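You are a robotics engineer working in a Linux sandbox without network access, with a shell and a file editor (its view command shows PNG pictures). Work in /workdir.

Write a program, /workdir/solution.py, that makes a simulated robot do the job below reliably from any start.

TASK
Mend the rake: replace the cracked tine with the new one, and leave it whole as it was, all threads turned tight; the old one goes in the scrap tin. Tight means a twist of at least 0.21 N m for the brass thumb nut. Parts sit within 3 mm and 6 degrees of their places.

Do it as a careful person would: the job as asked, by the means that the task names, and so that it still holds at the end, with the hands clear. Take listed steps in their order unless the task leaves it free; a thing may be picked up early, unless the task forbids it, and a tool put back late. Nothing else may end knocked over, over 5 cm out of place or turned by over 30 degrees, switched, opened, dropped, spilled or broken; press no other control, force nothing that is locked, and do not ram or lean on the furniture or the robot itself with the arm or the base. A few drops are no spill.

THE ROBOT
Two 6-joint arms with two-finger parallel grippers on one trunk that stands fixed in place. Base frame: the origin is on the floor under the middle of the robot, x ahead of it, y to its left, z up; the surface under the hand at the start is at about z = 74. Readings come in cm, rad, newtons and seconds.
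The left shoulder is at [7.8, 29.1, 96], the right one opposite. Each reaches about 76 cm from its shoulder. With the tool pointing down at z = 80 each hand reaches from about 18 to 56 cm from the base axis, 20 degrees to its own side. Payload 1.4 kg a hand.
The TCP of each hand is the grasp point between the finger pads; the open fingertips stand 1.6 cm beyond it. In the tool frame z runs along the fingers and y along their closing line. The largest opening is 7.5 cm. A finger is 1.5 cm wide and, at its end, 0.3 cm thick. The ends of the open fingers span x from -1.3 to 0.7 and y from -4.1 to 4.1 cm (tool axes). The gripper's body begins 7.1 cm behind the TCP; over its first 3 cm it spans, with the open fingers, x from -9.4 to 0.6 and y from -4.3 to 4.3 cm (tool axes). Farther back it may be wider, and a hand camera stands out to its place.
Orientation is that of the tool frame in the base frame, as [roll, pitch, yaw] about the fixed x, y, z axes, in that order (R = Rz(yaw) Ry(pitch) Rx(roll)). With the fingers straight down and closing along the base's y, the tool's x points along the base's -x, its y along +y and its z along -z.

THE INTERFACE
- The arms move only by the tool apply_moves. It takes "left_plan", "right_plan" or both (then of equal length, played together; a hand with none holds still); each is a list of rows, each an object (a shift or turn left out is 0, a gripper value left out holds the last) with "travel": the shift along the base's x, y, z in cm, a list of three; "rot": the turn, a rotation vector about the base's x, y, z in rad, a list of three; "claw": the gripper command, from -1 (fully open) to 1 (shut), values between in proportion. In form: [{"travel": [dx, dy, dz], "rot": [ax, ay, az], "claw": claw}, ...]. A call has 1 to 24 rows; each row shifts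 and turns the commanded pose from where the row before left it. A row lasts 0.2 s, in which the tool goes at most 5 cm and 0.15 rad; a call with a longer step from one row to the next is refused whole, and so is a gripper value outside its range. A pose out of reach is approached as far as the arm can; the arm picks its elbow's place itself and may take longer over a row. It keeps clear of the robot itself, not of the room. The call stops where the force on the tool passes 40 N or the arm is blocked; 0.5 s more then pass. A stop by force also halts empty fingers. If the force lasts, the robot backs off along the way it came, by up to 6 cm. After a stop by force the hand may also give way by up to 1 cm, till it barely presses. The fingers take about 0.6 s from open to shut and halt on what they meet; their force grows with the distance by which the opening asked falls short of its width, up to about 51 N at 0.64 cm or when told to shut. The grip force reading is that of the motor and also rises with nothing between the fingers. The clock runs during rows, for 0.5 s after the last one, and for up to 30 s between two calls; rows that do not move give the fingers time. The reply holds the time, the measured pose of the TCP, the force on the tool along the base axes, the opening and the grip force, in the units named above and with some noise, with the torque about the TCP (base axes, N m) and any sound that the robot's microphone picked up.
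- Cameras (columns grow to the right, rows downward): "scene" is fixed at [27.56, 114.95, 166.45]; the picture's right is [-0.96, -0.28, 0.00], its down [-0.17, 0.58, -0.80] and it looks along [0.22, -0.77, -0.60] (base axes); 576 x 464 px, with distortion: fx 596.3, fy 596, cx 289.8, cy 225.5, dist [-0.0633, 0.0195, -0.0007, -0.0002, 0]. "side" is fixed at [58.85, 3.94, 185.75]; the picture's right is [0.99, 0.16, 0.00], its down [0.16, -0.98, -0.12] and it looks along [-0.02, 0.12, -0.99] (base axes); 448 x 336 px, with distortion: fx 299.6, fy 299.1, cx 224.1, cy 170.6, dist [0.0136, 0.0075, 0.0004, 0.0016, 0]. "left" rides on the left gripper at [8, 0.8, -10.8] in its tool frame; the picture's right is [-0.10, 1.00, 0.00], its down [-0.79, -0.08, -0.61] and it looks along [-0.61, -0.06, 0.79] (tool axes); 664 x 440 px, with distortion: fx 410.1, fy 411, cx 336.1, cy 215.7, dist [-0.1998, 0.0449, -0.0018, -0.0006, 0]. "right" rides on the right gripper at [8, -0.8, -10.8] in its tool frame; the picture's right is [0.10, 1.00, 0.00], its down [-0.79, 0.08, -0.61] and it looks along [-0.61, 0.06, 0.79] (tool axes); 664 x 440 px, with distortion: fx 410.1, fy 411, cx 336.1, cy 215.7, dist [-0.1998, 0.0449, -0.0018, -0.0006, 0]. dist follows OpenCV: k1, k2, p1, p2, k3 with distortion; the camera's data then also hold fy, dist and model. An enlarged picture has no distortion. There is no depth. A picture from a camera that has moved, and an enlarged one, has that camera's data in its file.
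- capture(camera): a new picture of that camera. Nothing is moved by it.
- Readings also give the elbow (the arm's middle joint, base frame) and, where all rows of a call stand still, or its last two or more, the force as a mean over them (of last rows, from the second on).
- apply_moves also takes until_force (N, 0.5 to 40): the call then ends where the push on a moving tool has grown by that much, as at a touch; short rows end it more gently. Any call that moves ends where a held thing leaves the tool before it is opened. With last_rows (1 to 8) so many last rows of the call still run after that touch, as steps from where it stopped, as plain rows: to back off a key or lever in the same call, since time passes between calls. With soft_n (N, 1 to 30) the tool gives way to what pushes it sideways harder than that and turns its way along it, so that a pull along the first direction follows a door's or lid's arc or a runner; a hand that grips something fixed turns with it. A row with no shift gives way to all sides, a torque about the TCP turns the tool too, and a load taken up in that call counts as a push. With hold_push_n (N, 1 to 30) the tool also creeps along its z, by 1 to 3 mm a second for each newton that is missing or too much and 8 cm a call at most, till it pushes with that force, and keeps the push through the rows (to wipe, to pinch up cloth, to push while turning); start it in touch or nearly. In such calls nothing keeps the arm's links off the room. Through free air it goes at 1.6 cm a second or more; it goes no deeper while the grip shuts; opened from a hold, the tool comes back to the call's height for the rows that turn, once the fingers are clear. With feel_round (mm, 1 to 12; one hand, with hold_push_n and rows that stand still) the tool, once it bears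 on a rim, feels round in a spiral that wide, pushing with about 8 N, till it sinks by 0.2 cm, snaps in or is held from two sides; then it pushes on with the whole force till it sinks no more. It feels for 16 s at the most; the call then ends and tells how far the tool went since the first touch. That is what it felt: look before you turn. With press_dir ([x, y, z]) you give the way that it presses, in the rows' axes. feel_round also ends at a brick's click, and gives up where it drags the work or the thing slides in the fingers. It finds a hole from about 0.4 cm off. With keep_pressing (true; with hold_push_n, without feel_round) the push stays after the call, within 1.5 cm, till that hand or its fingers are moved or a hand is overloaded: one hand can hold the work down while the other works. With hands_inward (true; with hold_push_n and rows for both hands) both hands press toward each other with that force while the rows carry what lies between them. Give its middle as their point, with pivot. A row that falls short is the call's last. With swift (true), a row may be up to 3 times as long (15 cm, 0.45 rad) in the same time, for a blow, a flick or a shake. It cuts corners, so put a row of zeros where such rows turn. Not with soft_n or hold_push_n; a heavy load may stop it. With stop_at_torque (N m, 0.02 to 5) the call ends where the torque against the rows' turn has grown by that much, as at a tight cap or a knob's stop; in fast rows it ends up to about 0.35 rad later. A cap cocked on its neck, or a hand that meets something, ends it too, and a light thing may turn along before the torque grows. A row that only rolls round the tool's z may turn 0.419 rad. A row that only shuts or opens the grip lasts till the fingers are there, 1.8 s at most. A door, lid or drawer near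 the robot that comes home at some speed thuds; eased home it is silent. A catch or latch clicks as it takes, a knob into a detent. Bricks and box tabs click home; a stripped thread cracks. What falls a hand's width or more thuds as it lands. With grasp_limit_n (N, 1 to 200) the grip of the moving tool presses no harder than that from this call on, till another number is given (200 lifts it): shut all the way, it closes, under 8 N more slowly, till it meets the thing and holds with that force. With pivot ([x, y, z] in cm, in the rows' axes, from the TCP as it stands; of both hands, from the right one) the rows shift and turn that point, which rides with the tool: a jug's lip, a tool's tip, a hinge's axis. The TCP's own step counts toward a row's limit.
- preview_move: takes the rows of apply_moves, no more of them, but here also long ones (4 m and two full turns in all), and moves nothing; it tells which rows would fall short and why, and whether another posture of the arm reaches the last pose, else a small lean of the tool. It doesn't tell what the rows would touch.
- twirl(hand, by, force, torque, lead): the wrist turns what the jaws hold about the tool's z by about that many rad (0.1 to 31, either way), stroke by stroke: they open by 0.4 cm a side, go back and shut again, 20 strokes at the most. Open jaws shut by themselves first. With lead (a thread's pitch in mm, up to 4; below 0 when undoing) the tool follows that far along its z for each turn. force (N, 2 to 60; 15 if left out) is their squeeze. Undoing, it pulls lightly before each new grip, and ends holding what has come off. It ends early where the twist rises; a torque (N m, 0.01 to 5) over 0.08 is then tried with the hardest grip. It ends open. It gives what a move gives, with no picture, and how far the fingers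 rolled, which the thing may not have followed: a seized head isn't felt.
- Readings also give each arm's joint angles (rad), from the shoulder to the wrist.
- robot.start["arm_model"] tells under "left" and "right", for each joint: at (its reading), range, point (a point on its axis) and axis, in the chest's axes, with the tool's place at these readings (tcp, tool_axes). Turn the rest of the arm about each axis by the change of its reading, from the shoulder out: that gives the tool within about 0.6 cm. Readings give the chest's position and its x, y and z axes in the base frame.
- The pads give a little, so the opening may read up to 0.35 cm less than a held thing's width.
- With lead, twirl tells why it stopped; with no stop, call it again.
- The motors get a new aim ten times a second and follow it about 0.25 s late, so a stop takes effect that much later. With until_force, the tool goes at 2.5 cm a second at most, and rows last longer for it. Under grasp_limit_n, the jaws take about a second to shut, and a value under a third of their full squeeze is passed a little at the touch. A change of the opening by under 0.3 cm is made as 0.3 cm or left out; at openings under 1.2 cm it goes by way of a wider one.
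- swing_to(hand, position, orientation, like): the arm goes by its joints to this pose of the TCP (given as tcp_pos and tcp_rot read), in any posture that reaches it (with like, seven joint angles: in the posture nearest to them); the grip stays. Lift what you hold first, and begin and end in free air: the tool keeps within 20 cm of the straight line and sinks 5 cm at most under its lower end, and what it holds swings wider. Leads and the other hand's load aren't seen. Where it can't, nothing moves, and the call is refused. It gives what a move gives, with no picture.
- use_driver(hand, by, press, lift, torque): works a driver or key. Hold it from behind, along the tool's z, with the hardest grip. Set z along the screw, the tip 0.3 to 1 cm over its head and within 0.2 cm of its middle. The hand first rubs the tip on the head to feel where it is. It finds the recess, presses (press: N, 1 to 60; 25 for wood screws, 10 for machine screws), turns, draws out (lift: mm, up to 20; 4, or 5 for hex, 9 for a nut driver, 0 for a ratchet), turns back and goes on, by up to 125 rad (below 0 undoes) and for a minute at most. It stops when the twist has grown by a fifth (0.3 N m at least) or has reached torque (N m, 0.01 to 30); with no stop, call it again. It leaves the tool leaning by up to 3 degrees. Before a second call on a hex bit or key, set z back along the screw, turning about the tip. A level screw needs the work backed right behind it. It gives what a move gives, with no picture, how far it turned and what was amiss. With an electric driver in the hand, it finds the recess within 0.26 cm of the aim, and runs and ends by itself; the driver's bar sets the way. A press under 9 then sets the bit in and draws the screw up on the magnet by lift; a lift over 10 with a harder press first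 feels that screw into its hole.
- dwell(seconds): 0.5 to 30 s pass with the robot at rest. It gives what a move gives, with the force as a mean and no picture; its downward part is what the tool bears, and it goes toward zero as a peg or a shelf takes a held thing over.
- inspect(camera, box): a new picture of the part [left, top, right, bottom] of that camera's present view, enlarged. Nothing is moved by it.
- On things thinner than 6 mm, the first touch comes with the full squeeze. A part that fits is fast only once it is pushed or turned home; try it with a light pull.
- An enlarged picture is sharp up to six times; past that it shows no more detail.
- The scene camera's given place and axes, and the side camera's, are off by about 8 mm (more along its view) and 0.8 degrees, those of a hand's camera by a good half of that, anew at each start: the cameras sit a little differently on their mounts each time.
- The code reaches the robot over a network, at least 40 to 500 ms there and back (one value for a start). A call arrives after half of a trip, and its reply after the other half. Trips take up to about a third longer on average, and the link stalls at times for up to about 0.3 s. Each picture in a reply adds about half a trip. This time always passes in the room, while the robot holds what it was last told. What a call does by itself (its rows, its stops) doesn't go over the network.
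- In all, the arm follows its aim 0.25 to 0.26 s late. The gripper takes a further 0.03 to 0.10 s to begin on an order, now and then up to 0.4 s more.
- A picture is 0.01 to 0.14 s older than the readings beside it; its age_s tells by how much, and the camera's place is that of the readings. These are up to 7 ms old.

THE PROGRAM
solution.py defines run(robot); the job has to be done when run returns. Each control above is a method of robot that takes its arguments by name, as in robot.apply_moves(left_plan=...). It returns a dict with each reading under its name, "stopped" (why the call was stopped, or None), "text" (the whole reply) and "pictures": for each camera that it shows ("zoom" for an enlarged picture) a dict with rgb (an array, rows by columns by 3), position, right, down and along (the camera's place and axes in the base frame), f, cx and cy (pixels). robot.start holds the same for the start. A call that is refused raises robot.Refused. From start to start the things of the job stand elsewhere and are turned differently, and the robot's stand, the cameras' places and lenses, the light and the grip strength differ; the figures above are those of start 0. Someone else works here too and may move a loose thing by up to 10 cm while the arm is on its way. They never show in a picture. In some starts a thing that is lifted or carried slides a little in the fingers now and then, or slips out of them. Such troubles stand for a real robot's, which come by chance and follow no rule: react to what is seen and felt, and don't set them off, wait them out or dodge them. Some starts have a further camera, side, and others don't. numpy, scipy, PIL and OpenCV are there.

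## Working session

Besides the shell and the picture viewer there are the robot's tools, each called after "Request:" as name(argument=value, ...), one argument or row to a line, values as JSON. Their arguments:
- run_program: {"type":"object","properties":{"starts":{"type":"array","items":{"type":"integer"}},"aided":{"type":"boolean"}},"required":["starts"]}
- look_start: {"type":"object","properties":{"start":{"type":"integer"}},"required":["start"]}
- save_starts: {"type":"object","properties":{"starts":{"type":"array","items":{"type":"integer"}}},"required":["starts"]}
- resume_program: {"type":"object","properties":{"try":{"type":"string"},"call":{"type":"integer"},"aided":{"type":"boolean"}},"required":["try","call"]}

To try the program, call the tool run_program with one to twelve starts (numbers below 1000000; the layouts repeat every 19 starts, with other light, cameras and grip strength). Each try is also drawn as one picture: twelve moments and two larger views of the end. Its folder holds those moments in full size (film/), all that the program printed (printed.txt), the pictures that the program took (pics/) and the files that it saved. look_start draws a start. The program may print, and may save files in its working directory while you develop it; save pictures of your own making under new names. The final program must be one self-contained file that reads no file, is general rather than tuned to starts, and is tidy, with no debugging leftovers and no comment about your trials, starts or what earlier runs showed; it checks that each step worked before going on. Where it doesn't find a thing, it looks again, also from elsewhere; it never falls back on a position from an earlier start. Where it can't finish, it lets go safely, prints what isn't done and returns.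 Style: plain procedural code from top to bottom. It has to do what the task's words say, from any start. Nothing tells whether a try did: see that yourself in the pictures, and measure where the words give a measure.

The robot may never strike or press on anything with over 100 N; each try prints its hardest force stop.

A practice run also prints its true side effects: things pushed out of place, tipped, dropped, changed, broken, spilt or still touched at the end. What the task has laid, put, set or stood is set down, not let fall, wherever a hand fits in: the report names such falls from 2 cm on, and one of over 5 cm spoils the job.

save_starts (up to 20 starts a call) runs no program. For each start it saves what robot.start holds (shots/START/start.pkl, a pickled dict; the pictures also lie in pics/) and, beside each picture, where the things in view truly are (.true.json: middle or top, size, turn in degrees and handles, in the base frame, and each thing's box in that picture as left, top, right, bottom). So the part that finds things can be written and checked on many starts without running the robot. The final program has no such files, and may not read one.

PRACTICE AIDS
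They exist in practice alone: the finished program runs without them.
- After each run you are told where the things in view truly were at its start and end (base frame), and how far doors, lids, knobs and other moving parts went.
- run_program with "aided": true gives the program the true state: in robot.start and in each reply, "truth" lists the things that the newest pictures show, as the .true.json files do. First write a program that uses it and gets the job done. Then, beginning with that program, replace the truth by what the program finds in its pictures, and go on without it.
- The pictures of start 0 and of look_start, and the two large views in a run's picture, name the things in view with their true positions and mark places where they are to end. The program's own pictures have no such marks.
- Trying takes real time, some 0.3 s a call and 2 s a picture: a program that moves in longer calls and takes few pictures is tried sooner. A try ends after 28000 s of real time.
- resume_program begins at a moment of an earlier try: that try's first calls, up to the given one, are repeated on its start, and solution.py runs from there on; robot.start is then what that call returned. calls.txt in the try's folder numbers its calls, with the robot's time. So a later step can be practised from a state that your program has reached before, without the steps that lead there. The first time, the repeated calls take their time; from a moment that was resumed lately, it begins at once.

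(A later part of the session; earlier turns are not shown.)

```bash
cd /workdir && cat src/e_job.py
```

```text
# ---------------------------------------------------------------- taking and placing

# Where to try next when a part catches on a rim: along the camera's line of sight, and across it.
ASIDES = [(0, 0), (-0.15, 0), (0.15, 0), (0, 0.15), (0, -0.15), (-0.25, 0.2), (0.25, -0.2), (-0.25, -0.2), (0.25, 0.2)]


def backed(T):
    return T @ frame((0, 0, -4))


def reach_for(hand, thing, way):
    """Brings the open fingers round the thing; way is the tool's pose in its axes."""
    play(hand, [claw(thing["open"])])
    travel(hand, backed(thing["T"] @ way))
    locate(hand)
    if not look_again(hand, thing):
        raise Trouble("the %s is not where it was" % thing["name"])
    goal = thing["T"] @ way
    home_in(hand, backed(goal), within=0.15, tries=5)
    shift(hand, 4 * goal[:3, 2], 0.7)
    home_in(hand, goal)
    show(hand, 'reached', thing['name'], miss(hand, goal, np.zeros(3)), off_truth(thing))  #DBG


def grip(hand, thing):
    play(hand, [claw(thing["shut"])], grasp_limit_n=200)
    if abs(opening(hand) - thing["width"]) > 0.4:
        thing["place"] = "lost"
        play(hand, [claw(thing["open"])])
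        raise Trouble("the fingers missed the %s" % thing["name"])


def note_grip(hand, thing):
    """Records how the thing lies between the fingers, which have centred it and squared it up."""
    T = inv(tool(hand)) @ thing["T"]
    at = carry(T, thing["middle"]) * (1, 0, 1)
    tilt = np.degrees(np.arctan2(T[0, 2], T[2, 2]))
    thing.update(place=hand, grip=frame(at) @ tip(tilt) @ frame(np.negative(thing["middle"])))


def lift(hand, height):
    """Raises the load straight up, in steps that make good what it pulls the tool aside."""
    thing, goal = held(hand), raised(tool(hand), height)
    for _ in range(int(height) + 8):
        x = difference(tool(hand), goal)
        if x[2] < 0.25:
            return
        steer(hand, np.r_[0.8 * x[:2], min(1.0, x[2] + 0.15), 0.5 * x[3:]])
        show(hand, '  lift', x[:3], np.degrees(x[3:]), off_truth(held(hand)))  #DBG
    let_go(hand)
    raise Trouble("the %s does not come up" % thing["name"])


def rise_needed(thing):
    """How far the thing has to be lifted to be free of what is round it."""
    sideways, upward = off_seat(thing)
    return max(2.3, thing["clear"] - upward if sideways < thing["play"] else 0)


def drag_clear(thing):
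    """Sets the shut fingertips on top of the thing and drags it a little toward where there is more room."""
    for nut in S["nuts"]:
        if nut["place"] == "loose":
            nut["place"] = "lost"  # it may be pushed along
    own = carry(thing["T"], np.vstack([skin(s) for s in thing["model"]]))
    own, points = own[np.linalg.norm(own - middle(thing), axis=1) < 2], obstacles(thing)
    top, points = own[own[:, 2] > own[:, 2].max() - 0.2].mean(0), points[points[:, 2] > own[:, 2].min() + 0.3]
    drags, end = [], (0, 0, FINGER[0][0])
    for pull in [carry(spin(heading), (length, 0, 0)) for heading in range(0, 360, 30) for length in (2.5, 5)]:
        gap = clearance(thing["model"], [frame(part * pull) @ thing["T"] for part in (0.5, 1)], points, 0)
        cost = np.linalg.norm(top + pull - carry(S["rake"], thing["aside"])) / 3 - 6 * min(gap, 1.5)
        drags += [(cost + lean / 30 + abs(yaw) / 90, grasp_pose(top, yaw, lean, end), pull)
                  for yaw in range(-90, 91, 30) for lean in (10, 30, 50)]
    options = [[T, raised(T, 3), frame(pull) @ T] for cost, T, pull in drags]
    choice = choose(thing["hands"], [drag[0] for drag in drags], options, hand_model(0), 0.5, thing)
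    if choice:
        hand, (cost, T, pull) = choice[0], drags[choice[1]]
        dbg('drag', thing['name'], hand, cost, angles(T), pull)  #DBG
        play(hand, [claw(0)])
        travel(hand, raised(T, 3))
        locate(hand)
        home_in(hand, raised(T, 1.5), end, within=0.15, tries=5)
        lower(hand, T, end, push=1.0)
        show(hand, 'pressing', miss(hand, T, end))  #DBG
        thing.update(place="lost", T=frame(pull) @ thing["T"], misses=0)
        shift(hand, pull + 1.5 * unit(pull), 0.5)
        show(hand, 'dragged', miss(hand, T, end))  #DBG
        relax(hand)
        shift(hand, 4 * UP)


def plan_grip(thing):
    """The hand, spin and grip that suit the thing best, if possible also at its seat; None if there are none."""
    plans, costs, options = [], [], []
    for angle, (cost, way) in product(thing["spins"], thing["grips"]):
        turn = spin(angle)
        T = thing["T"] @ turn @ way
        if T[2, 2] < -0.4 and abs(T[2, 1]) < 0.7:
            plans.append((turn, way))
            costs.append(cost + 10 * max(0, abs(T[2, 1]) - 0.09))
            options.append([T, backed(T), raised(T, rise_needed(thing))]
                           + [raised(thing["seat"] @ way, height) for height in (0.4, thing["clear"])])
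    for count in (5, 3):
        choice = choose(thing["hands"], costs, [poses[:count] for poses in options], hand_round(thing), 0.45, thing)
        if choice:
            dbg('take', thing['name'], choice[0], costs[choice[1]], angles(options[choice[1]][0]))  #DBG
            return choice[0], *plans[choice[1]]
    return None


def take(thing):
    """Picks the thing up; where no grip fits, or after two misses, it drags it to another place for the next try."""
    empty_hands()
    thing["misses"] += 1
    plan = (thing["place"] == "rake" or thing["misses"] % 3) and plan_grip(thing)
    if not plan:
        if thing["place"] == "loose":
            drag_clear(thing)
        thing["place"] = "lost"
        raise Trouble("no hand gets hold of the %s" % thing["name"])
    hand, turn, way = plan
    thing["T"] = thing["T"] @ turn
    reach_for(hand, thing, way)
    grip(hand, thing)
    note_grip(hand, thing)
    thing["misses"] = 0
    lift(hand, rise_needed(thing))


def let_go(hand):
    """Opens the fingers, draws them back and looks where the thing has come to rest."""
    thing = held(hand)
    relax(hand)
    thing.update(place="lost", T=tool(hand) @ thing["grip"])
    show(hand, 'letting go', off_truth(thing))  #DBG
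    play(hand, [claw(thing["open"])] + STILL)
    shift(hand, -4.5 * tool(hand)[:3, 2])
    locate(hand)
    if not look_again(hand, thing):
        find(thing)
    show(hand, 'let go', thing['place'], off_truth(thing))  #DBG


def put_down(hand, spot):
    """Lays the load down about along the spot's x axis, as near to its best way of lying as the hand can bring it."""
    thing = held(hand)
    costs, lays = zip(*[(cost + 3 * askew + abs(roll) / 25, spot @ at_rest(thing, heading, sign * tilt) @ spin(roll))
                        for heading, askew in zip(thing["spins"], np.abs(np.sin(np.radians(thing["spins"]))))
                        for tilt, cost in thing["lays"].items() for sign in (-1, 1)
                        for roll in (range(-30, 31, 15) if thing["spins"] is ROUND else [0]) if askew < 0.55])
    options = [[T, backed(T), raised(T, 4)] for T in lays @ inv(thing["grip"])]
    choice = choose([hand], costs, options, hand_round(thing), 0.8, thing)
    if not choice:
        raise Trouble("the hand cannot put the %s down there" % thing["name"])
    T = lays[choice[1]]
    dbg('lay', costs[choice[1]], angles(options[choice[1]][0]))  #DBG
    travel(hand, raised(T, 4) @ inv(thing["grip"]))
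    look_at_load(hand)
    home_in(hand, raised(T, 3.5) @ inv(thing["grip"]), within=0.3, angle=0.06, tries=4)
    lower(hand, T @ inv(thing["grip"]), carry(thing["grip"], thing["middle"]))
    let_go(hand)


def put_aside(thing):
    """Puts the thing that a hand holds on the bench; the bar hides the bench from the hand, so it keeps its spot."""
    hand = thing["place"]
    if thing["spins"] is ROUND and (S["troubles"] or "spot" not in thing):
        thing["spot"] = free_spot(hand, thing)
    put_down(hand, thing["spot"])


def empty_hands():
    for hand in HANDS:
        if held(hand):
            put_aside(held(hand))


def in_front(by):
    return -by * S["rake"][:3, 0]


def seat_for(hand):
    """The load's seat, turned so that the hand can bring it there and see the rake meanwhile; None if it can't."""
    thing = held(hand)
    seats = [thing["seat"] @ spin(angle) for angle in thing["spins"]]
    way_in = [thing["clear"] * UP + in_front(by) for by in (4.5, 3, 1.5, 0)] + [0.4 * UP]
    options = [[frame(aside) @ T @ inv(thing["grip"]) for aside in way_in] for T in seats]
    costs = [3 * np.arccos(np.clip(poses[0][:3, 1] @ S["rake"][:3, 1], -1, 1)) for poses in options]
    choice = choose([hand], costs, options, hand_round(thing), 0.3, thing)
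    return choice and seats[choice[1]]


def fetch(thing):
    """Gets the thing into a hand that can bring it to its seat, if need be by laying it down and gripping it anew."""
    for _ in range(4):
        if thing["place"] not in HANDS:
            take(thing)
        hand = thing["place"]
        T = seat_for(hand)
        if T is not None:
            return hand, T
        put_aside(thing)
    raise Trouble("the %s cannot be turned the right way" % thing["name"])


def hover(hand, T, angle):
    """Looks how the load lies in the fingers and brings it to the pose T; tells whether it was made out."""
    thing, seen = held(hand), look_at_load(hand)
    show(hand, 'hover', seen, off_truth(thing))  #DBG
    home_in(hand, T @ inv(thing["grip"]), thing["grip"][:3, 3], angle=angle)
    return seen


def line_up(hand, T, angle):
    """Brings the load to the pose T over the rake, by way of a place in front of it that gives a good view."""
    thing, before = held(hand), frame(in_front(4.5)) @ T
    travel(hand, before @ inv(thing["grip"]))
    locate(hand)
    if not hover(hand, before, angle):
        put_aside(thing)
        raise Trouble("the %s does not lie in the fingers as it should" % thing["name"])
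    shift(hand, -in_front(4.5))
    locate(hand)
    hover(hand, T, angle)


def sink_in(hand, T, enough, angle):
    """Lowers the load to within that much of its pose T; where it catches, lifts it and tries a little aside."""
    thing = held(hand)
    for n, aside in enumerate(ASIDES):
        across = tool(hand)[:3, 1]
        aim = frame(aside[0] * np.cross(across, UP) + aside[1] * across) @ T
        if n:
            lift(hand, 0.9)
            hover(hand, raised(aim, left + 0.6), angle)
        left = lower(hand, aim @ inv(thing["grip"]), thing["grip"][:3, 3], fine=True)
        show(hand, 'sunk', aside, left, miss(hand, T @ inv(thing['grip']), thing['grip'][:3, 3]), off_truth(thing))  #DBG
        if left < enough:
            return
    raise Trouble("the %s does not go into its place" % thing["name"])


def put_on(thing, height, enough, angle=0.02):
    """Fetches the thing and sets it on the rake, at that height over its seat."""
    hand, T = fetch(thing)
    dbg('put on', thing['name'], hand, angles(T @ inv(thing['grip'])))  #DBG
    line_up(hand, raised(T, thing["clear"] - 0.2), angle)
    sink_in(hand, raised(T, height), enough, angle)
    let_go(hand)
    if thing["place"] != "rake":
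        raise Trouble("the %s has not stayed on the rake" % thing["name"])


def take_off(thing, loosen=take):
    """Gets the thing off the rake, or off whatever it has fallen on, and onto the bench."""
    if thing["place"] not in HANDS and middle(thing)[2] > BENCH + thing["middle"][2] + 0.8:
        thing["spot"] = free_spot(thing["hands"][0], thing)
        (loosen if thing["place"] == "rake" else take)(thing)
    if thing["place"] in HANDS:
        put_aside(thing)


# ---------------------------------------------------------------- the nuts

# Twist (N m) to aim for, and the least that will do: the 0.21 asked for plus the wrist's friction in the reading.
TWIST, LEAST_TWIST = 0.46, 0.36


def sweep(hand, nut, way):
    """The longest run of headings through which the hand, holding it that way, can turn the nut on its stud."""
    yaws = np.arange(-140, 141, 7)
    poses = np.array([nut["seat"] @ spin(yaw) @ way for yaw in yaws])
    margins, points = np.minimum(solve(hand, poses)[1], solve(hand, backed(poses))[1]), obstacles(nut)
    good = {yaw: margin > 0.1 and clearance(hand_model(nut["open"]), [raised(T, 0.3)], points, BENCH) > 0.3
            for yaw, T, margin in zip(yaws, poses, margins)}
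    run = max((list(run) for fine, run in groupby(yaws, good.get) if fine), key=len, default=[])
    spare = max(0, len(run) - 17) // 2
    return run[spare:len(run) - spare]


def reach_round(nut, clockwise):
    """Brings a hand round the nut on its stud; gives the hand, its grip and the headings of its strokes."""
    plans = [(hand, lean, sweep(hand, nut, nut_way(lean))) for hand in HANDS for lean in (20, 25, 30)]
    hand, lean, yaws = max(plans, key=lambda plan: len(plan[2]) - plan[1] / 4)
    if len(yaws) < 6:
        raise Trouble("no hand can turn the %s" % nut["name"])
    dbg('strokes', hand, lean, yaws[0], yaws[-1])  #DBG
    nut["T"] = raised(nut["seat"], off_seat(nut)[1])
    reach_for(hand, nut, spin(min(yaws, key=abs)) @ nut_way(lean))
    gauge(hand, nut)
    return hand, nut_way(lean), yaws[::-1] if clockwise else yaws


def gauge(hand, nut):
    """Measures how high the nut stands on its stud."""
    locate(hand)
    T = measure(hand, nut, [nut["T"]], [0.1, 0.1, 0.4, 0.03, 0.03, 0.02], 0.5)
    if T is None:
        nut["place"] = "lost"
        raise Trouble("the %s is not on its stud" % nut["name"])
    nut.update(place="rake", T=raised(nut["seat"], max(0, T[2, 3] - nut["seat"][2, 3])))
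    dbg('   gauge', T[:3, 3] - nut['seat'][:3, 3], off_truth(nut))  #DBG
    return off_seat(nut)[1]


def arc(hand, nut, way, to):
    """Poses, as they will be read, that lead round the nut's axis from the commanded heading to that one."""
    turn = inv(nut["T"]) @ offset(S["aim"][hand], S["error"][hand]) @ inv(way)
    now = np.degrees(np.arctan2(turn[1, 0], turn[0, 0]))
    yaws = np.linspace(now, to, int(abs(to - now) / 7.5) + 2)
    return as_read(hand, [nut["T"] @ spin(yaw) @ way for yaw in yaws])


def stroke(hand, nut, way, yaw):
    return rows_along(arc(hand, nut, way, yaw))


def swing_back(hand, nut, way, yaw):
    """Opens the fingers and turns them back to that heading, raised so that their tips clear the keeper bar."""
    poses = arc(hand, nut, way, yaw)
    play(hand, rows_along([S["aim"][hand], poses[0]]) + [claw(nut["open"])]
         + rows_along([poses[0], *raised(poses, 0.55), raised(poses[-1], 0.15)]) + STILL)


def grip_nut(hand, nut, way, yaw):
    home_in(hand, nut["T"] @ spin(yaw) @ way, within=0.15, angle=0.05, tries=4)
    grip(hand, nut)


def comes_up(hand):
    """Pulls lightly on what the fingers hold and tells whether it is free."""
    before, pull = reading(hand)[2, 3], (2.4 - lead(hand)[2]) * UP
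    play(hand, rows_along([np.eye(4), frame(pull)], 0.7) + STILL)
    rise = reading(hand)[2, 3] - before
    dbg('     pull', rise)  #DBG
    if rise < 0.55:
        shift(hand, -pull)
    return rise >= 0.55


def unscrew(nut):
    hand, way, yaws = reach_round(nut, clockwise=False)
    for n in range(60):
        swing_back(hand, nut, way, yaws[0])
        if n % 4 == 3:
            gauge(hand, nut)
        grip_nut(hand, nut, way, yaws[0])
        note_grip(hand, nut)
        nut["place"] = "rake"
        play(hand, stroke(hand, nut, way, yaws[-1]))
        show(hand, ' stroke %d' % n, off_truth(nut))  #DBG
        if off_seat(nut)[1] > THREAD - 0.3 and comes_up(hand):
            nut.update(place=hand, T=tool(hand) @ nut["grip"])
            return lift(hand, nut["clear"] - off_seat(nut)[1])
    raise Trouble("the %s does not come off" % nut["name"])


def pull_tight(hand, nut, way, yaws):
    """Turns the gripped nut on in small steps till it is tight; gives the greatest twist that was read."""
    twist = 0.0
    for yaw in np.arange(yaws[0], max(yaws[-1], yaws[0] - 45), -4)[1:]:
        twist = max(twist, play(hand, stroke(hand, nut, way, yaw) + 2 * STILL)[hand + "_torque"][2])
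        show(hand, '  tighten', yaw, twist)  #DBG
        if twist > TWIST:
            break
    return twist


def screw_down(nut):
    """Turns the nut down its stud and pulls it tight; tells whether it went down."""
    hand, way, yaws = reach_round(nut, clockwise=True)
    heights, snug, twists = [], False, []
    for n in range(60):
        swing_back(hand, nut, way, yaws[0])
        heights.append(gauge(hand, nut) if n % 3 == 2 or snug else off_seat(nut)[1])
        down = heights[-1] < 0.3
        tight = down and max(twists, default=0) > (TWIST if len(twists) < 4 else LEAST_TWIST)
        if tight or (not down and n >= 12 and heights[-12] - heights[-1] < 0.1):
            dbg('tight', twists, heights[-1], off_truth(nut))  #DBG
            shift(hand, 3 * UP)
            return tight
        grip_nut(hand, nut, way, yaws[0])
        if snug and down:
            twists.append(pull_tight(hand, nut, way, yaws))
        else:
            if heights[-1] > THREAD - 0.1:
                steer(hand, np.r_[0, 0, -0.7 - lead(hand)[2], 0, 0, 0])
            snug = play(hand, stroke(hand, nut, way, yaws[-1]), stop_at_torque=0.2)["stopped"]
        show(hand, ' stroke %d' % n, off_truth(nut))  #DBG
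    raise Trouble("the %s does not get tight" % nut["name"])


def put_nut_on(nut):
    if S["troubles"] and not any(seated(other) for other in S["nuts"]):
        visit(S["bar"], HANDS)
        if not seated(S["bar"]):
            take_off(nut, unscrew)
        put_bar_on(S["bar"])
    if nut["place"] != "rake":
        put_on(nut, THREAD, 0.25)
    keep()  #DBG
    if not screw_down(nut):
        unscrew(nut)
        raise Trouble("the %s does not go down its stud" % nut["name"])


# ---------------------------------------------------------------- the tines and the keeper bar

def in_tin(tine, tin):
    return tine["place"] == "loose" and (np.abs(carry(inv(tin["T"]), middle(tine))) < (7, 4, 2.5)).all()


def scrap(tine, tin):
    if tine["place"] == "rake":
        check_tines()
    if not in_tin(tine, tin):
        if tine["place"] not in HANDS:
            take(tine)
        hand = tine["place"]
        visit(tin, [hand])
        put_down(hand, raised(tin["T"], 0.4))
    for thing in (tine, tin):
        visit(thing, nearer_first(middle(thing)))
    if not in_tin(tine, tin):
        raise Trouble("the cracked tine is not in the tin")


def set_tines():
    """Sees to it that a sound tine stands straight in each hole."""
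    if S["troubles"]:
        check_tines()
    sound = [tine for tine in S["tines"] if tine["colour"] == "orange"]
    for tine in sorted(sound, key=lambda tine: (tine["place"] not in HANDS, tine["place"] != "rake")):
        if not seated(tine):
            put_on(tine, 0, 0.5)
            check_tines()
    if not all(seated(tine) for tine in sound):
        raise Trouble("not every tine stands straight")


def put_bar_on(bar):
    if S["troubles"] and not seated(bar):
        take_off(bar)
        set_tines()
    if not seated(bar):
        put_on(bar, 0, 0.5, 0.008)
    if not seated(bar):
        raise Trouble("the keeper bar is not down on its seat")
    bar["T"] = bar["seat"]


# ---------------------------------------------------------------- the job

def survey():
    S["rake"], S["things"] = None, []
    find_rake()
    S["bar"] = add_thing("keeper bar", dict(BAR, hands=HANDS, aside=(-14, 10, 0)), BAR_SEAT)
    S["nuts"] = [add_thing(hands[0] + " nut", dict(NUT, hands=hands, aside=(-9, seat[1, 3], 0)), seat)
                 for hands, seat in zip((HANDS[::-1], HANDS), NUT_SEATS)]
    tine = dict(TINE, hands=HANDS[::-1], aside=(-17, -12, 0))
    S["tines"] = [add_thing("tine", tine, seat) for seat in TINE_SEATS]
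    cracked = np.flatnonzero(~orange_tines())
    if len(cracked) != 1:
        raise Trouble("it is not clear which tine is cracked")
    S["cracked tine"] = S["tines"][cracked[0]]
    S["cracked tine"].update(CRACKED_TINE, name="cracked tine")
    S["tines"].append(add_thing("new tine", tine, TINE_SEATS[cracked[0]], "lost"))
    find_block(find(S["tines"][-1]), S["tines"][-1])
    S["tin"] = add_thing("scrap tin", TIN)
    find(S["tin"])


def check_result():
    if not orange_tines().all():
        raise Trouble("not every hole has its tine")
    for thing in [S["bar"], *S["nuts"]]:
        if not (look_again(S["busy"], thing) and seated(thing)):
            raise Trouble("the %s is not seen in its place" % thing["name"])
    scrap(S["cracked tine"], S["tin"])


def back_off():
    """Gets the hand that was at work, and what it holds, clear of the rake."""
    hand = S["busy"]
    thing = held(hand)
    if thing:
        thing["T"] = tool(hand) @ thing["grip"]
        return lift(hand, rise_needed(thing))
    if S["now"][hand + "_finger_force"] > 10:
        play(hand, [claw(opening(hand) + 1.0)])
    shift(hand, -3 * tool(hand)[:3, 2])


def attempt(step, tries=10):
    """Does the step, and after a trouble takes stock and goes on with it; gives the last trouble if it fails."""
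    for S["troubles"] in range(tries):
        try:
            if S["troubles"]:
                back_off()
                find_lost()
            return step()
        except Trouble as trouble:
            last = trouble
            dbg('TROUBLE', trouble); on_trouble()  #DBG
    return last


def withdraw():
    empty_hands()
    for hand in HANDS:
        park(hand)


def begin(robot):
    start = robot.start
    S.update(robot=robot, now=start, rake=None, things=[], busy="right", dice=np.random.default_rng(1),
             aim={}, arm={}, mount={}, camera={}, lens={})
    S["fixed cameras"] = [camera for camera in start["pictures"] if camera not in HANDS]
    for hand in HANDS:
        pic = start["pictures"][hand]
        S["aim"][hand], S["arm"][hand] = reading(hand), arm_of(start, hand)
        S["mount"][hand] = S["camera"][hand] = inv(reading(hand)) @ camera_pose(pic)
        S["lens"][hand] = make_view(pic, np.eye(4))
    note_errors()


def run(robot):
    steps = [("find the rake, the new tine and the tin", survey),
             ("take the right nut off", lambda: take_off(S["nuts"][0], unscrew)),
             ("take the left nut off", lambda: take_off(S["nuts"][1], unscrew)),
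             ("take the keeper bar off", lambda: take_off(S["bar"])),
             ("put the cracked tine in the tin", lambda: scrap(S["cracked tine"], S["tin"])),
             ("set the new tine in", set_tines),
             ("put the keeper bar back", lambda: put_bar_on(S["bar"])),
             ("screw the left nut tight", lambda: put_nut_on(S["nuts"][1])),
             ("screw the right nut tight", lambda: put_nut_on(S["nuts"][0])),
             ("check the result", check_result)]
    begin(robot)
    for n, (what, step) in enumerate(steps):
        if skip_step(n, what): continue  #DBG
        trouble = attempt(step)
        if trouble:
            print("Not done (%s): %s." % (trouble, "; ".join(what for what, step in steps[n:])))
            break
    trouble = attempt(withdraw, 3)
    if trouble:
        print("The hands are not clear (%s)." % trouble)
```

```bash
cd /workdir && cat src/0_head.py src/a_vis.py src/b_things.py
```

```text
"""Mends the rake: nuts and keeper bar off, cracked tine into the tin, new tine in, bar and nuts back on.

Lengths are in cm; poses are 4 x 4 matrices, in the base frame unless said otherwise.
"""
from functools import lru_cache
from itertools import combinations, groupby, product

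import cv2
import numpy as np
from scipy.spatial import ConvexHull
from scipy.spatial.transform import Rotation

# ---------------------------------------------------------------- geometry

UP = np.array([0.0, 0.0, 1.0])


def unit(v):
    return v / (np.linalg.norm(v, axis=-1, keepdims=True) + 1e-12)


def frame(p=(0, 0, 0), turn=(0, 0, 0)):
    T = np.eye(4)
    T[:3, :3] = Rotation.from_rotvec(turn).as_matrix()
    T[:3, 3] = p
    return T


def inv(T):
    return np.linalg.inv(T)


def carry(T, p):
    return np.asarray(p, float) @ T[:3, :3].T + T[:3, 3]


def turn_of(T):
    return Rotation.from_matrix(T[..., :3, :3]).as_rotvec()


def spin(degrees):
    return frame(turn=np.radians(degrees) * UP)


def tip(degrees):
    return frame(turn=(0, np.radians(degrees), 0))


def grasp_pose(point, yaw, lean, pad=(0, 0, 0)):
    """The tool leaning from straight down toward the heading yaw (degrees), with the point at pad (tool axes)."""
    return frame(point) @ spin(yaw) @ tip(180 - lean) @ frame(np.negative(pad))


def raised(T, height):
    return frame(height * UP) @ T


def offset(T, x):
    """The poses shifted by x[:3] and turned by x[3:] about their own origins."""
    T = np.array(T)
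    T[..., :3, :3] = Rotation.from_rotvec(x[..., 3:]).as_matrix() @ T[..., :3, :3]
    T[..., :3, 3] += x[..., :3]
    return T


def difference(A, B):
    """The offset that takes the pose A to B."""
    return np.r_[B[:3, 3] - A[:3, 3], turn_of(B @ inv(A))]


# ---------------------------------------------------------------- bodies made of convex solids

# Colour of each material as (log brightness, log red/green, log green/blue), relative to the bench.
TONES = {"wood": (0, 0, 0), "green": (-1.2, -0.7, -0.1), "orange": (0, 0.55, 0.6), "brass": (0, 0, 1.0),
         "steel": (0.1, -0.25, -0.45), "grey": (0, -0.3, -0.45), "red": (-0.7, 0.9, -0.4),
         "finger": (-1.1, -0.35, -0.6), "dark": (-2.0, -0.2, -0.2), "any": (0, 0, 0)}
NAMES = list(TONES)
TONE = np.array([TONES[n] for n in NAMES]) * [0.5, 1, 1]


def solid(points, material, sharp=True):
    points = np.array(points, float)
    hull = ConvexHull(points)
    planes = hull.equations
    ends, sides = [], []
    for i, (corners, beside) in enumerate(zip(hull.simplices, hull.neighbors)):
        for k, j in enumerate(beside):
            if j > i and planes[i, :3] @ planes[j, :3] < 0.99999:
                ends.append(points[np.delete(corners, k)])
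                sides.append(planes[[i, j]])
    middle = points.mean(0)
    return dict(planes=np.unique(planes.round(6), axis=0), ends=np.array(ends), sides=np.array(sides),
                material=NAMES.index(material), sharp=sharp, middle=middle, points=points,
                radius=np.linalg.norm(points - middle, axis=1).max())


def box(x, y, z, material, sharp=True):
    return solid([(a, b, c) for a in x for b in y for c in z], material, sharp)


def lathe(profile, material, x=0.0, y=0.0, sharp=True):
    a = np.arange(24) * np.pi / 12
    return solid([(x + r * c, y + r * s, z) for r, z in profile for c, s in zip(np.cos(a), np.sin(a))],
                 material, sharp)


def corners(solids):
    return np.vstack([s["points"] for s in solids])


def placed(solids, T):
    return [dict(s, planes=s["planes"] @ inv(T), sides=s["sides"] @ inv(T), ends=carry(T, s["ends"]),
                 points=carry(T, s["points"]), middle=carry(T, s["middle"])) for s in solids]


def distance(s, points):
    return (points @ s["planes"][:, :3].T + s["planes"][:, 3]).max(1)


def skin(s):
    """Points spread over the surface of a solid."""
    if "skin" not in s:
        steps = [np.linspace(a, b, int((b - a) / 0.6) + 2) for a, b in zip(s["points"].min(0), s["points"].max(0))]
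        grid = np.stack(np.meshgrid(*steps), -1).reshape(-1, 3)
        edges = [np.linspace(a, b, int(np.linalg.norm(b - a) / 0.5) + 2) for a, b in s["ends"]]
        points = np.vstack(edges + [grid[np.abs(distance(s, grid)) < 0.02]])
        s["skin"] = points[np.unique((points / 0.3).round(), axis=0, return_index=True)[1]]
    return s["skin"]


# ---------------------------------------------------------------- fitting a body's outline to a picture

def tones(rgb):
    light = np.log(rgb.astype(np.float32) + 12)
    return np.dstack([0.5 * light.mean(2), light[..., 0] - light[..., 1], light[..., 1] - light[..., 2]])


def make_view(pic, T):
    return dict(T=T, f=np.array([pic["f"], pic.get("fy", pic["f"])]), c=np.array([pic["cx"], pic["cy"]]) - 0.5,
                dist=np.array(pic.get("dist", np.zeros(5)), float), rgb=pic["rgb"], tones=tones(pic["rgb"]))


def project(view, points):
    q = carry(inv(view["T"]), points)
    x, y = (q[..., i] / np.maximum(q[..., 2], 0.1) for i in (0, 1))
    k1, k2, p1, p2, k3 = view["dist"]
    r = np.minimum(x * x + y * y, 1.6)
    g = 1 + r * (k1 + r * (k2 + r * k3))
    return np.stack([x * g + 2 * p1 * x * y + p2 * (r + 2 * x * x),
                     y * g + 2 * p2 * x * y + p1 * (r + 2 * y * y)], -1) * view["f"] + view["c"]


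def rays(view, pixels):
    K = np.array([[view["f"][0], 0, view["c"][0]], [0, view["f"][1], view["c"][1]], [0, 0, 1]])
    q = cv2.undistortPoints(np.array(pixels, float).reshape(-1, 1, 2), K, view["dist"])[:, 0]
    return unit(np.c_[q, np.ones(len(q))]) @ view["T"][:3, :3].T


def on_level(view, pixel, z):
    eye, way = view["T"][:3, 3], rays(view, pixel)[0]
    return eye + way * (z - eye[2]) / min(way[2], -0.01)


def in_picture(view, pixels, border=5):
    return ((pixels >= border) & (pixels < np.array(view["rgb"].shape[1::-1]) - border)).all(-1)


def silhouette(view, solids, T):
    mask = np.zeros(view["rgb"].shape[:2], np.uint8)
    for s in solids:
        pixels = np.clip(project(view, carry(T, s["points"])), -3000, 3000)
        cv2.fillConvexPoly(mask, cv2.convexHull(pixels.round().astype(np.int32)), 1)
    return mask


def first_hit(eye, ways, bodies):
    """For each ray: the number of the solid that it meets first, its material and its distance."""
    depth = np.full(len(ways), np.inf)
    which = np.full(len(ways), -1)
    material = np.zeros(len(ways), int)
    n = 0
    for solids, T in bodies:
        o, d = carry(inv(T), eye), ways @ T[:3, :3]
        for s in solids:
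            m = s["middle"] - o
            near = np.flatnonzero(m @ m - (d @ m) ** 2 < s["radius"] ** 2)
            slope = d[near] @ s["planes"][:, :3].T
            t = -(s["planes"][:, :3] @ o + s["planes"][:, 3]) / np.where(slope == 0, 1e-12, slope)
            enter = np.where(slope < 0, t, 0).max(1, initial=0)
            hit = (enter < np.where(slope >= 0, t, np.inf).min(1, initial=np.inf)) & (enter < depth[near])
            depth[near[hit]], which[near[hit]], material[near[hit]] = enter[hit], n, s["material"]
            n += 1
    return which, material, depth


def outline(view, solids, T, others, spacing=4.0):
    """Visible outline points of a body: place (body axes), outward normal (pixels), colour step, weight, solid."""
    eye = view["T"][:3, 3]
    o = carry(inv(T), eye)
    found = []
    for n, s in enumerate(solids):
        facing = s["sides"][..., :3] @ o + s["sides"][..., 3] > 0
        rim = (facing[:, 0] != facing[:, 1]) & s["sharp"]
        for (a, b), side in zip(s["ends"][rim], s["sides"][rim]):
            normal = unit(np.cross(b - a, a - o))
            normal *= np.sign(normal @ (side[0, :3] + side[1, :3]))
            length = np.linalg.norm(np.cross(unit(a - o), unit(b - o))) * view["f"][0] / spacing
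            length /= 3 if np.linalg.norm(b - a) > 10 else 1.5 if np.linalg.norm(b - a) > 1.5 else 1
            count = int(min(length, 150)) + 1
            at = a + np.outer((np.arange(count) + 0.5) / count, b - a)
            found.append(np.c_[at, np.tile([*normal, min(1, length / count), n], (count, 1))])
    found = np.vstack(found)
    p, out = carry(T, found[:, :3]), found[:, 3:6] @ T[:3, :3].T
    u = project(view, p)
    seen = in_picture(view, u) & ((p - eye) @ view["T"][:3, 2] > 2)
    found, p, out, u = found[seen], p[seen], out[seen], u[seen]
    bodies = [(solids, T)] + list(others)
    own, inside, _ = first_hit(eye, unit(p - 0.04 * out - eye), bodies)
    _, outside, behind = first_hit(eye, unit(p + 0.06 * out - eye), bodies)
    step = TONE[inside] - TONE[outside]
    vague = (inside == NAMES.index("any")) != (outside == NAMES.index("any"))
    good = (own == found[:, 7]) & (vague | (np.linalg.norm(step, axis=1) > 0.15))
    good &= behind > np.linalg.norm(p - eye, axis=1) - 1.0
    step = unit(step) * ~vague[:, None]
    along = unit(project(view, p + 0.01 * np.cross(out, unit(p - eye))) - u)
    normal = np.c_[along[:, 1], -along[:, 0]]
    normal *= np.sign(((project(view, p + 0.01 * out) - u) * normal).sum(1))[:, None]
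    return dict(at=found[good, :3], normal=normal[good], step=step[good], weight=found[good, 6],
                part=found[good, 7].astype(int), scale=view["f"][0] / np.linalg.norm(p[good] - eye, axis=1))


def sample(view, kind, blur, pixels):
    if (kind, blur) not in view:
        view[kind, blur] = cv2.GaussianBlur(view[kind].astype(np.float32), (0, 0), blur)
    pixels = pixels.astype(np.float32)
    return cv2.remap(view[kind, blur], pixels[..., 0], pixels[..., 1], cv2.INTER_LINEAR,
                     borderMode=cv2.BORDER_REPLICATE)


def find_edges(view, u, rim, reach):
    """For each outline point: how far along its normal the expected edge lies, and how clear it is."""
    offsets = np.arange(-int(np.max(reach)) - 2, int(np.max(reach)) + 3)
    grid = u[:, None] + offsets[None, :, None] * rim["normal"][:, None]
    tone, rgb = sample(view, "tones", 1.0, grid), sample(view, "rgb", 0.8, grid)
    drop = 2 * (tone[:, :-2] - tone[:, 2:])
    strength = np.where(rim["step"].any(1)[:, None], np.einsum("nkc,nc->nk", drop, rim["step"]),
                        0.6 * np.linalg.norm(drop, axis=2))
    a, b, c = strength[:, :-2], strength[:, 1:-1], strength[:, 2:]
    far = np.abs(offsets[2:-2]) / np.reshape(reach, (-1, 1))
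    merit = np.where((b >= a) & (b > c) & (b > 0.08) & (far <= 1), np.abs(b) ** 0.7 * np.exp(-far ** 2), 0)
    i, k = np.arange(len(u)), merit.argmax(1)
    edge = offsets[k + 2].astype(float)
    change = (np.diff(rgb, axis=1) ** 2).sum(2) + 1e-3
    between = offsets[1:] - 0.5
    for _ in range(3):
        w = change * np.exp(-0.5 * ((between - edge[:, None]) / 1.3) ** 2)
        edge = w @ between / w.sum(1)
    return edge, np.clip(b[i, k] / 0.3, 0, 1) * (merit[i, k] > 0)


def nudged(T, x, about):
    return frame(about + x[:3], x[3:]) @ frame(-about) @ T


def project_nudged(view, points, xs, about):
    turns = Rotation.from_rotvec(xs[:, 3:]).as_matrix()
    return project(view, (points - about) @ turns.transpose(0, 2, 1) + (about + xs[:, :3])[:, None])


def likely_shifts(view, rim, T0, prior, about, spread):
    """Nudges that slide the outline onto the right colour steps, the best first."""
    rng = np.random.default_rng(1)
    weight = rim["weight"] * rim["step"].any(1) + 1e-6
    pick = rng.choice(len(weight), 200, p=weight / weight.sum())
    points, normal, step = carry(T0, rim["at"][pick]), rim["normal"][pick], rim["step"][pick]
    scale = np.median(rim["scale"])
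    u = project_nudged(view, points, np.vstack([np.zeros(6), 1e-4 * np.eye(6)]), about)
    J = ((u[1:] - u[0]) / 1e-4 / scale).reshape(6, -1)
    cover = np.linalg.inv(prior + J @ J.T / len(points) / spread ** 2)
    count = int(np.clip(1500 * spread, 300, 3000))
    xs = rng.multivariate_normal(np.zeros(6), cover, count) * rng.uniform(0, 1, (count, 1)) ** 0.5
    u = project_nudged(view, points, xs, about)
    gap = max(1.5, min(0.4 * spread, 0.35) * scale)
    blur = float(np.ceil(gap / 2))
    drop = sample(view, "tones", blur, u - gap * normal) - sample(view, "tones", blur, u + gap * normal)
    score = np.tanh((drop * step).sum(2) / 0.35).mean(1) - 0.004 * ((xs @ prior) * xs).sum(1)
    return xs[np.argsort(-score)[:4]]


def settle(view, rim, T0, x, prior, about, widths):
    """Draws the outline onto the edges near it, within each of the widths (cm) in turn."""
    points = carry(T0, rim["at"])
    for width in widths:
        reach = np.maximum(4, width * rim["scale"])
        u = project_nudged(view, points, x[None], about)[0]
        edge, trust = find_edges(view, u, rim, reach)
        goal = (u * rim["normal"]).sum(1) + edge
        wide = width > 0.2
        tolerance = reach / 2 if wide else np.maximum(0.8, reach / 4)
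        weight = rim["weight"] * trust * (rim["step"].any(1) | (not wide))
        for loose in (2, 1, 1):
            u = project_nudged(view, points, x + np.vstack([np.zeros(6), 1e-4 * np.eye(6)]), about)
            place = (u * rim["normal"]).sum(2)
            J, miss = (place[1:] - place[0]).T / 1e-4, goal - place[0]
            w = weight / (1 + (miss / tolerance / loose) ** 2) / (tolerance * (1 if wide else 2)) ** 2
            info = J.T @ (J * w[:, None])
            x = x + np.linalg.solve(info + prior, J.T @ (w * miss) - prior @ x)
    met = (trust > 0.3) & (np.abs(miss) < np.maximum(1.3, 0.04 * rim["scale"]))
    LAST[:] = rim, met  #DBG
    count, total = rim["weight"] @ met, rim["weight"].sum()
    return dict(T=nudged(T0, x, about), x=x, info=info, count=count, share=count / total, merit=count / (total + 10))


def fit(view, solids, T0, others, slack, about, spread=0.5):
    """Pose of a body whose outline best matches the picture, near T0.

    share is the part of the outline in view that matches; merit is the same, less where little of it is in view.
    """
    prior = np.diag(1 / np.square(slack)) if np.ndim(slack) == 1 else slack
    best = nothing = dict(T=T0, count=0, share=0.0, merit=0.0, info=np.zeros((6, 6)), x=np.zeros(6))
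    rim = outline(view, solids, T0, others)
    if len(rim["at"]) < 12:
        return nothing
    if spread:
        widths = [w for w in (0.9, 0.6, 0.6, 0.4, 0.4, 0.25, 0.25, 0.15, 0.1) if w <= max(spread, 0.15)]
        tries = [settle(view, rim, T0, x, prior, about, widths[n:] or [0.1])
                 for n, x in enumerate([np.zeros(6), *likely_shifts(view, rim, T0, prior, about, spread)])]
        best = max(tries, key=lambda t: t["share"] - 0.003 * t["x"] @ prior @ t["x"])
        rim = outline(view, solids, best["T"], others)
        if len(rim["at"]) < 12:
            return nothing
    widths = [0.4, 0.25] if spread > 0.8 else []
    return settle(view, rim, T0, best["x"], prior, about, widths + [0.15, 0.1, 0.08, 0.08])


# ---------------------------------------------------------------- the rake, its parts and the hand

BENCH = 74.0
# In the rake's own axes: the origin on the bench under the head's middle, x along the handle.
HOLES = [2.8 * k for k in range(-2, 3)]
STUDS = [-10.0, 10.0]
TINE_SEATS = [frame((0, y, 1.8)) for y in HOLES]
BAR_SEAT = frame((0, 0, 3.5)) @ spin(-90)
NUT_SEATS = [frame((0, y, 4.3)) for y in STUDS]
THREAD = 0.8  # how far a nut travels on its stud

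HEAD = [box((-1.9, 1.9), (-12, 12), (1.02, 3.0), "green"),
        box((1.9, 9), (-1.4, 1.4), (1, 3.3), "green", False), box((9, 33), (-1.6, 1.6), (1, 4.4), "any", False),
        box((-4, 4), (-14, 14), (0, 1.01), "wood", False)]
HEAD += [lathe([(0.36, 1.02), (0.36, 1.1), (0.22, 1.25)], "steel", x, y) for x in (-2.8, 2.8) for y in (-12.8, 12.8)]
HEAD += [lathe([(0.47, 3.0), (0.47, 3.01)], "dark", 0, y) for y in HOLES]
HEAD += [lathe([(0.9, 3.0), (0.9, 3.5)], "green", 0, y) for y in STUDS]
HEAD += [lathe([(0.395, 3.5), (0.395, 5.44), (0.3, 5.6)], "steel", 0, y) for y in STUDS]


def tine_model(colour):
    return [lathe([(0.55, 1.7), (0.54, 5.22), (0.265, 7.82), (0.12, 7.99)], colour),
            lathe([(0.95, 1.2), (0.95, 1.7)], colour), lathe([(0.32, 0.02), (0.455, 0.18), (0.455, 1.2)], colour)]


def tin_model():
    half = [(7.45, -3.2), (7.45, 3.2), (7.1, 3.85), (6.45, 4.2), (-6.45, 4.2), (-7.1, 3.85)]
    rim = np.vstack([half, np.negative(half)])
    section = [(0, 3.0), (0.25, 3.0), (0.3, 0.0), (0.55, 0.0)]
    walls = [solid([(*(p - inset * np.sign(p)), z) for p in pair for inset, z in section], "red")
             for pair in zip(rim, np.roll(rim, 1, 0))]
    return walls + [solid([(*(p - 0.3 * np.sign(p)), z) for p in rim for z in (0, 0.4)], "red")]


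def nut_way(lean):
    return grasp_pose((0, 0, 1.2), 0, lean, (-0.2, 0, 1.1))


# Each kind of thing is gripped across its y axis, and has:
#   area     what it may cover in a picture (cm2)
#   merit    how well its outline has to match
#   spins    the turns about its z axis that leave it alike
#   rests    the tilts and rolls (degrees) at which it may come to lie
#   lays     the tilts at which it may be put down, with their costs
#   grips    the tool's poses on it, with their costs
#   open, shut, width   the openings to ask for round it and on it, and the one to expect when it is held
#   play, clear   how far it can be off its seat on the rake sideways, and how far it has to rise to come free
ROUND = range(0, 360, 10)
NUT = dict(model=[lathe([(0.9, 0.0), (0.9, 0.7)], "brass"), lathe([(1.47, 0.7), (1.47, 1.61), (1.38, 1.7)], "brass"),
                  lathe([(0.425, 1.7), (0.425, 1.71)], "dark"), lathe([(0.425, -0.01), (0.425, 0.0)], "dark")],
           colour="brass", middle=(0, 0, 1.1), area=(1.5, 16), merit=0.7, spins=ROUND,
           rests=[(tilt, 0) for tilt in (0, 25, 50, 90, 125, 155, 180)],
           lays={0: 0, 12: 2, 24: 4, 50: 9, 90: 11, 100: 12},
           grips=[(abs(lean - 20) / 10, nut_way(lean)) for lean in range(-160, 200, 10)],
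           open=3.9, shut=2.05, width=2.88, play=0.35, clear=2.3)
BAR = dict(model=[box((-12, 12), (-1.6, 1.6), (0, 0.78), "any"), box((-12, 12), (-1.6, 1.6), (0.78, 0.8), "steel")]
           + [lathe([(0.65, 0.8), (0.65, 0.81)], "any", x, 0) for x in HOLES]
           + [lathe([(0.5, 0.8), (0.5, 0.81)], "any", x, 0) for x in STUDS],
           colour="grey", middle=(0, 0, 0.4), area=(12, 170), merit=0.62, spins=(0, 180),
           rests=[(0, 0), (12, 0), (25, 0), (0, 30), (0, 60), (0, 90)], lays={0: 0, 6: 3},
           grips=[(abs(lean - 28) / 10 + abs(x) + cost, grasp_pose((x, 0, 0.4), 0, lean, (0, 0, depth)))
                  for lean in range(-12, 60, 8) for x in (-4, -2, 0, 2, 4) for cost, depth in ((0, 1.4), (1.5, 1.55))],
           open=4.8, shut=2.3, width=3.15, play=1.2, clear=7.3)
TINE = dict(model=tine_model("orange"), colour="orange", middle=(0, 0, 3.7), area=(2, 20), merit=0.62, spins=ROUND,
            rests=[(tilt, 0) for tilt in (0, 25, 55, 75, 96, 115)], lays={96: 0, 80: 1.5, 68: 3, 56: 4, 45: 5, 30: 7},
            grips=[(abs(lean - 45) / 10 + cost + 2 * (4.8 - z), grasp_pose((0, 0, z), 0, lean, pad))
                   for lean in range(-123, 146, 6) for z in (4.8, 3.0)
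                   for cost, pad in ((0, (-0.3, 0, 0.6)), (0.5, (-0.1, 0, 1.1)))],
            open=2.4, shut=0.0, width=1.0, play=1.6, clear=2.3)
CRACKED_TINE = dict(TINE, model=tine_model("grey"), colour="grey", merit=0.6)
TIN = dict(model=tin_model(), colour="red", middle=(0, 0, 1.5), area=(30, 220), merit=0.37, spins=(0, 180),
           rests=[(0, 0)])
BLOCK = dict(model=[box((-2.3, 17.3), (-2.5, 2.5), (0, 2), "wood")], colour="wood")

# A finger's cross-sections from its tip back: z, front x, back x, thickness.
FINGER = [(1.6, 0.42, -0.34, 0.22), (1.48, 0.63, -0.6, 0.25), (1.11, 0.57, -1.01, 0.38), (-0.94, 0.56, -2.57, 0.73),
          (-2.1, 0.61, -3.64, 1.13), (-4.2, 0.6, -5.4, 2.06)]
PALM = box((-9.4, 0.8), (-6.2, 6.2), (-10, -4.0), "finger", False)


@lru_cache(None)
def fingers(width, margin=0.0):
    solids = []
    for side in (-1, 1):
        cuts = [[(x, side * (width / 2 + y), z + margin) for x, y in
                 [(front + margin, -margin), (front + margin, thick + margin), (back - margin, -margin),
                  (back - margin, min(thick, 0.4) + margin)]] for z, front, back, thick in FINGER]
        solids += [solid(sum(cuts[a:b], []), "finger") for a, b in ((0, 3), (2, 4), (3, 5), (4, 6))]
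    return solids


@lru_cache(None)
def hand_model(width):
    """Fingers, their bases, the gripper's body, the wrist, and the camera on its stalk."""
    boxes = [((back, 0.7), (side * width / 2, side * (width / 2 + 2.1)), (-7.1, end))
             for side in (-1, 1) for back, end in ((-6.0, -4.2), (-9.4, -5.5))]
    boxes += [((-9.4, 0.7), (-4.5, 4.5), (-10, -7.1)), ((-7.4, -1.4), (-3, 3), (-22, -10)),
              ((-2, 7), (-1.5, 1.5), (-13.2, -11.6)), ((6.8, 10.2), (-2, 2), (-14, -10.6))]
    return fingers(width) + [box(*sides, "finger") for sides in boxes]


def hand_round(thing):
    """The room that the hand takes as it shuts on the thing or lets it go."""
    return hand_model(thing["open"]) + fingers(thing["width"])


# What is known so far. Each thing has a pose T and a place: "rake", "loose", "lost", or the hand that holds it.
S = {}


class Trouble(Exception):
    """Something has not gone as it should."""


def add_thing(name, kind, seat=None, place="rake"):
    seat = None if seat is None else S["rake"] @ seat
    S["things"].append(dict(kind, name=name, seat=seat, T=seat if place == "rake" else None, place=place, misses=0))
    return S["things"][-1]


def middle(thing):
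    return carry(thing["T"], thing["middle"])


def off_seat(thing):
    """How far the thing's middle is from its place on the rake: sideways and upward."""
    way = middle(thing) - carry(thing["seat"], thing["middle"])
    return np.linalg.norm(way[:2]), way[2]


def seated(thing):
    return thing["place"] == "rake" and off_seat(thing)[1] < 0.35 and thing["T"][2, 2] > np.cos(np.radians(4))


def note_pose(thing, T):
    """Records where the thing has been seen at rest."""
    thing.update(T=T, place="loose")
    if thing["seat"] is not None:
        sideways, upward = off_seat(thing)
        if sideways < thing["play"] and -0.6 < upward < thing["clear"] and T[2, 2] > 0.85:
            thing["place"] = "rake"


def at_rest(thing, heading, tilt, roll=0):
    """The thing's pose at those angles with its middle over the origin and its lowest point level with it."""
    R = spin(heading) @ tip(tilt) @ frame(turn=(np.radians(roll), 0, 0))
    return frame(-np.r_[carry(R, thing["middle"])[:2], carry(R, corners(thing["model"]))[:, 2].min()]) @ R


def held(hand):
    return next((thing for thing in S["things"] if thing["place"] == hand), None)


def bodies(but=None):
    """The rake and the things at rest whose poses are known."""
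    rake = [] if S["rake"] is None else [(HEAD, S["rake"])]
    return rake + [(t["model"], t["T"]) for t in S["things"] if t["place"] in ("rake", "loose") and t is not but]
```

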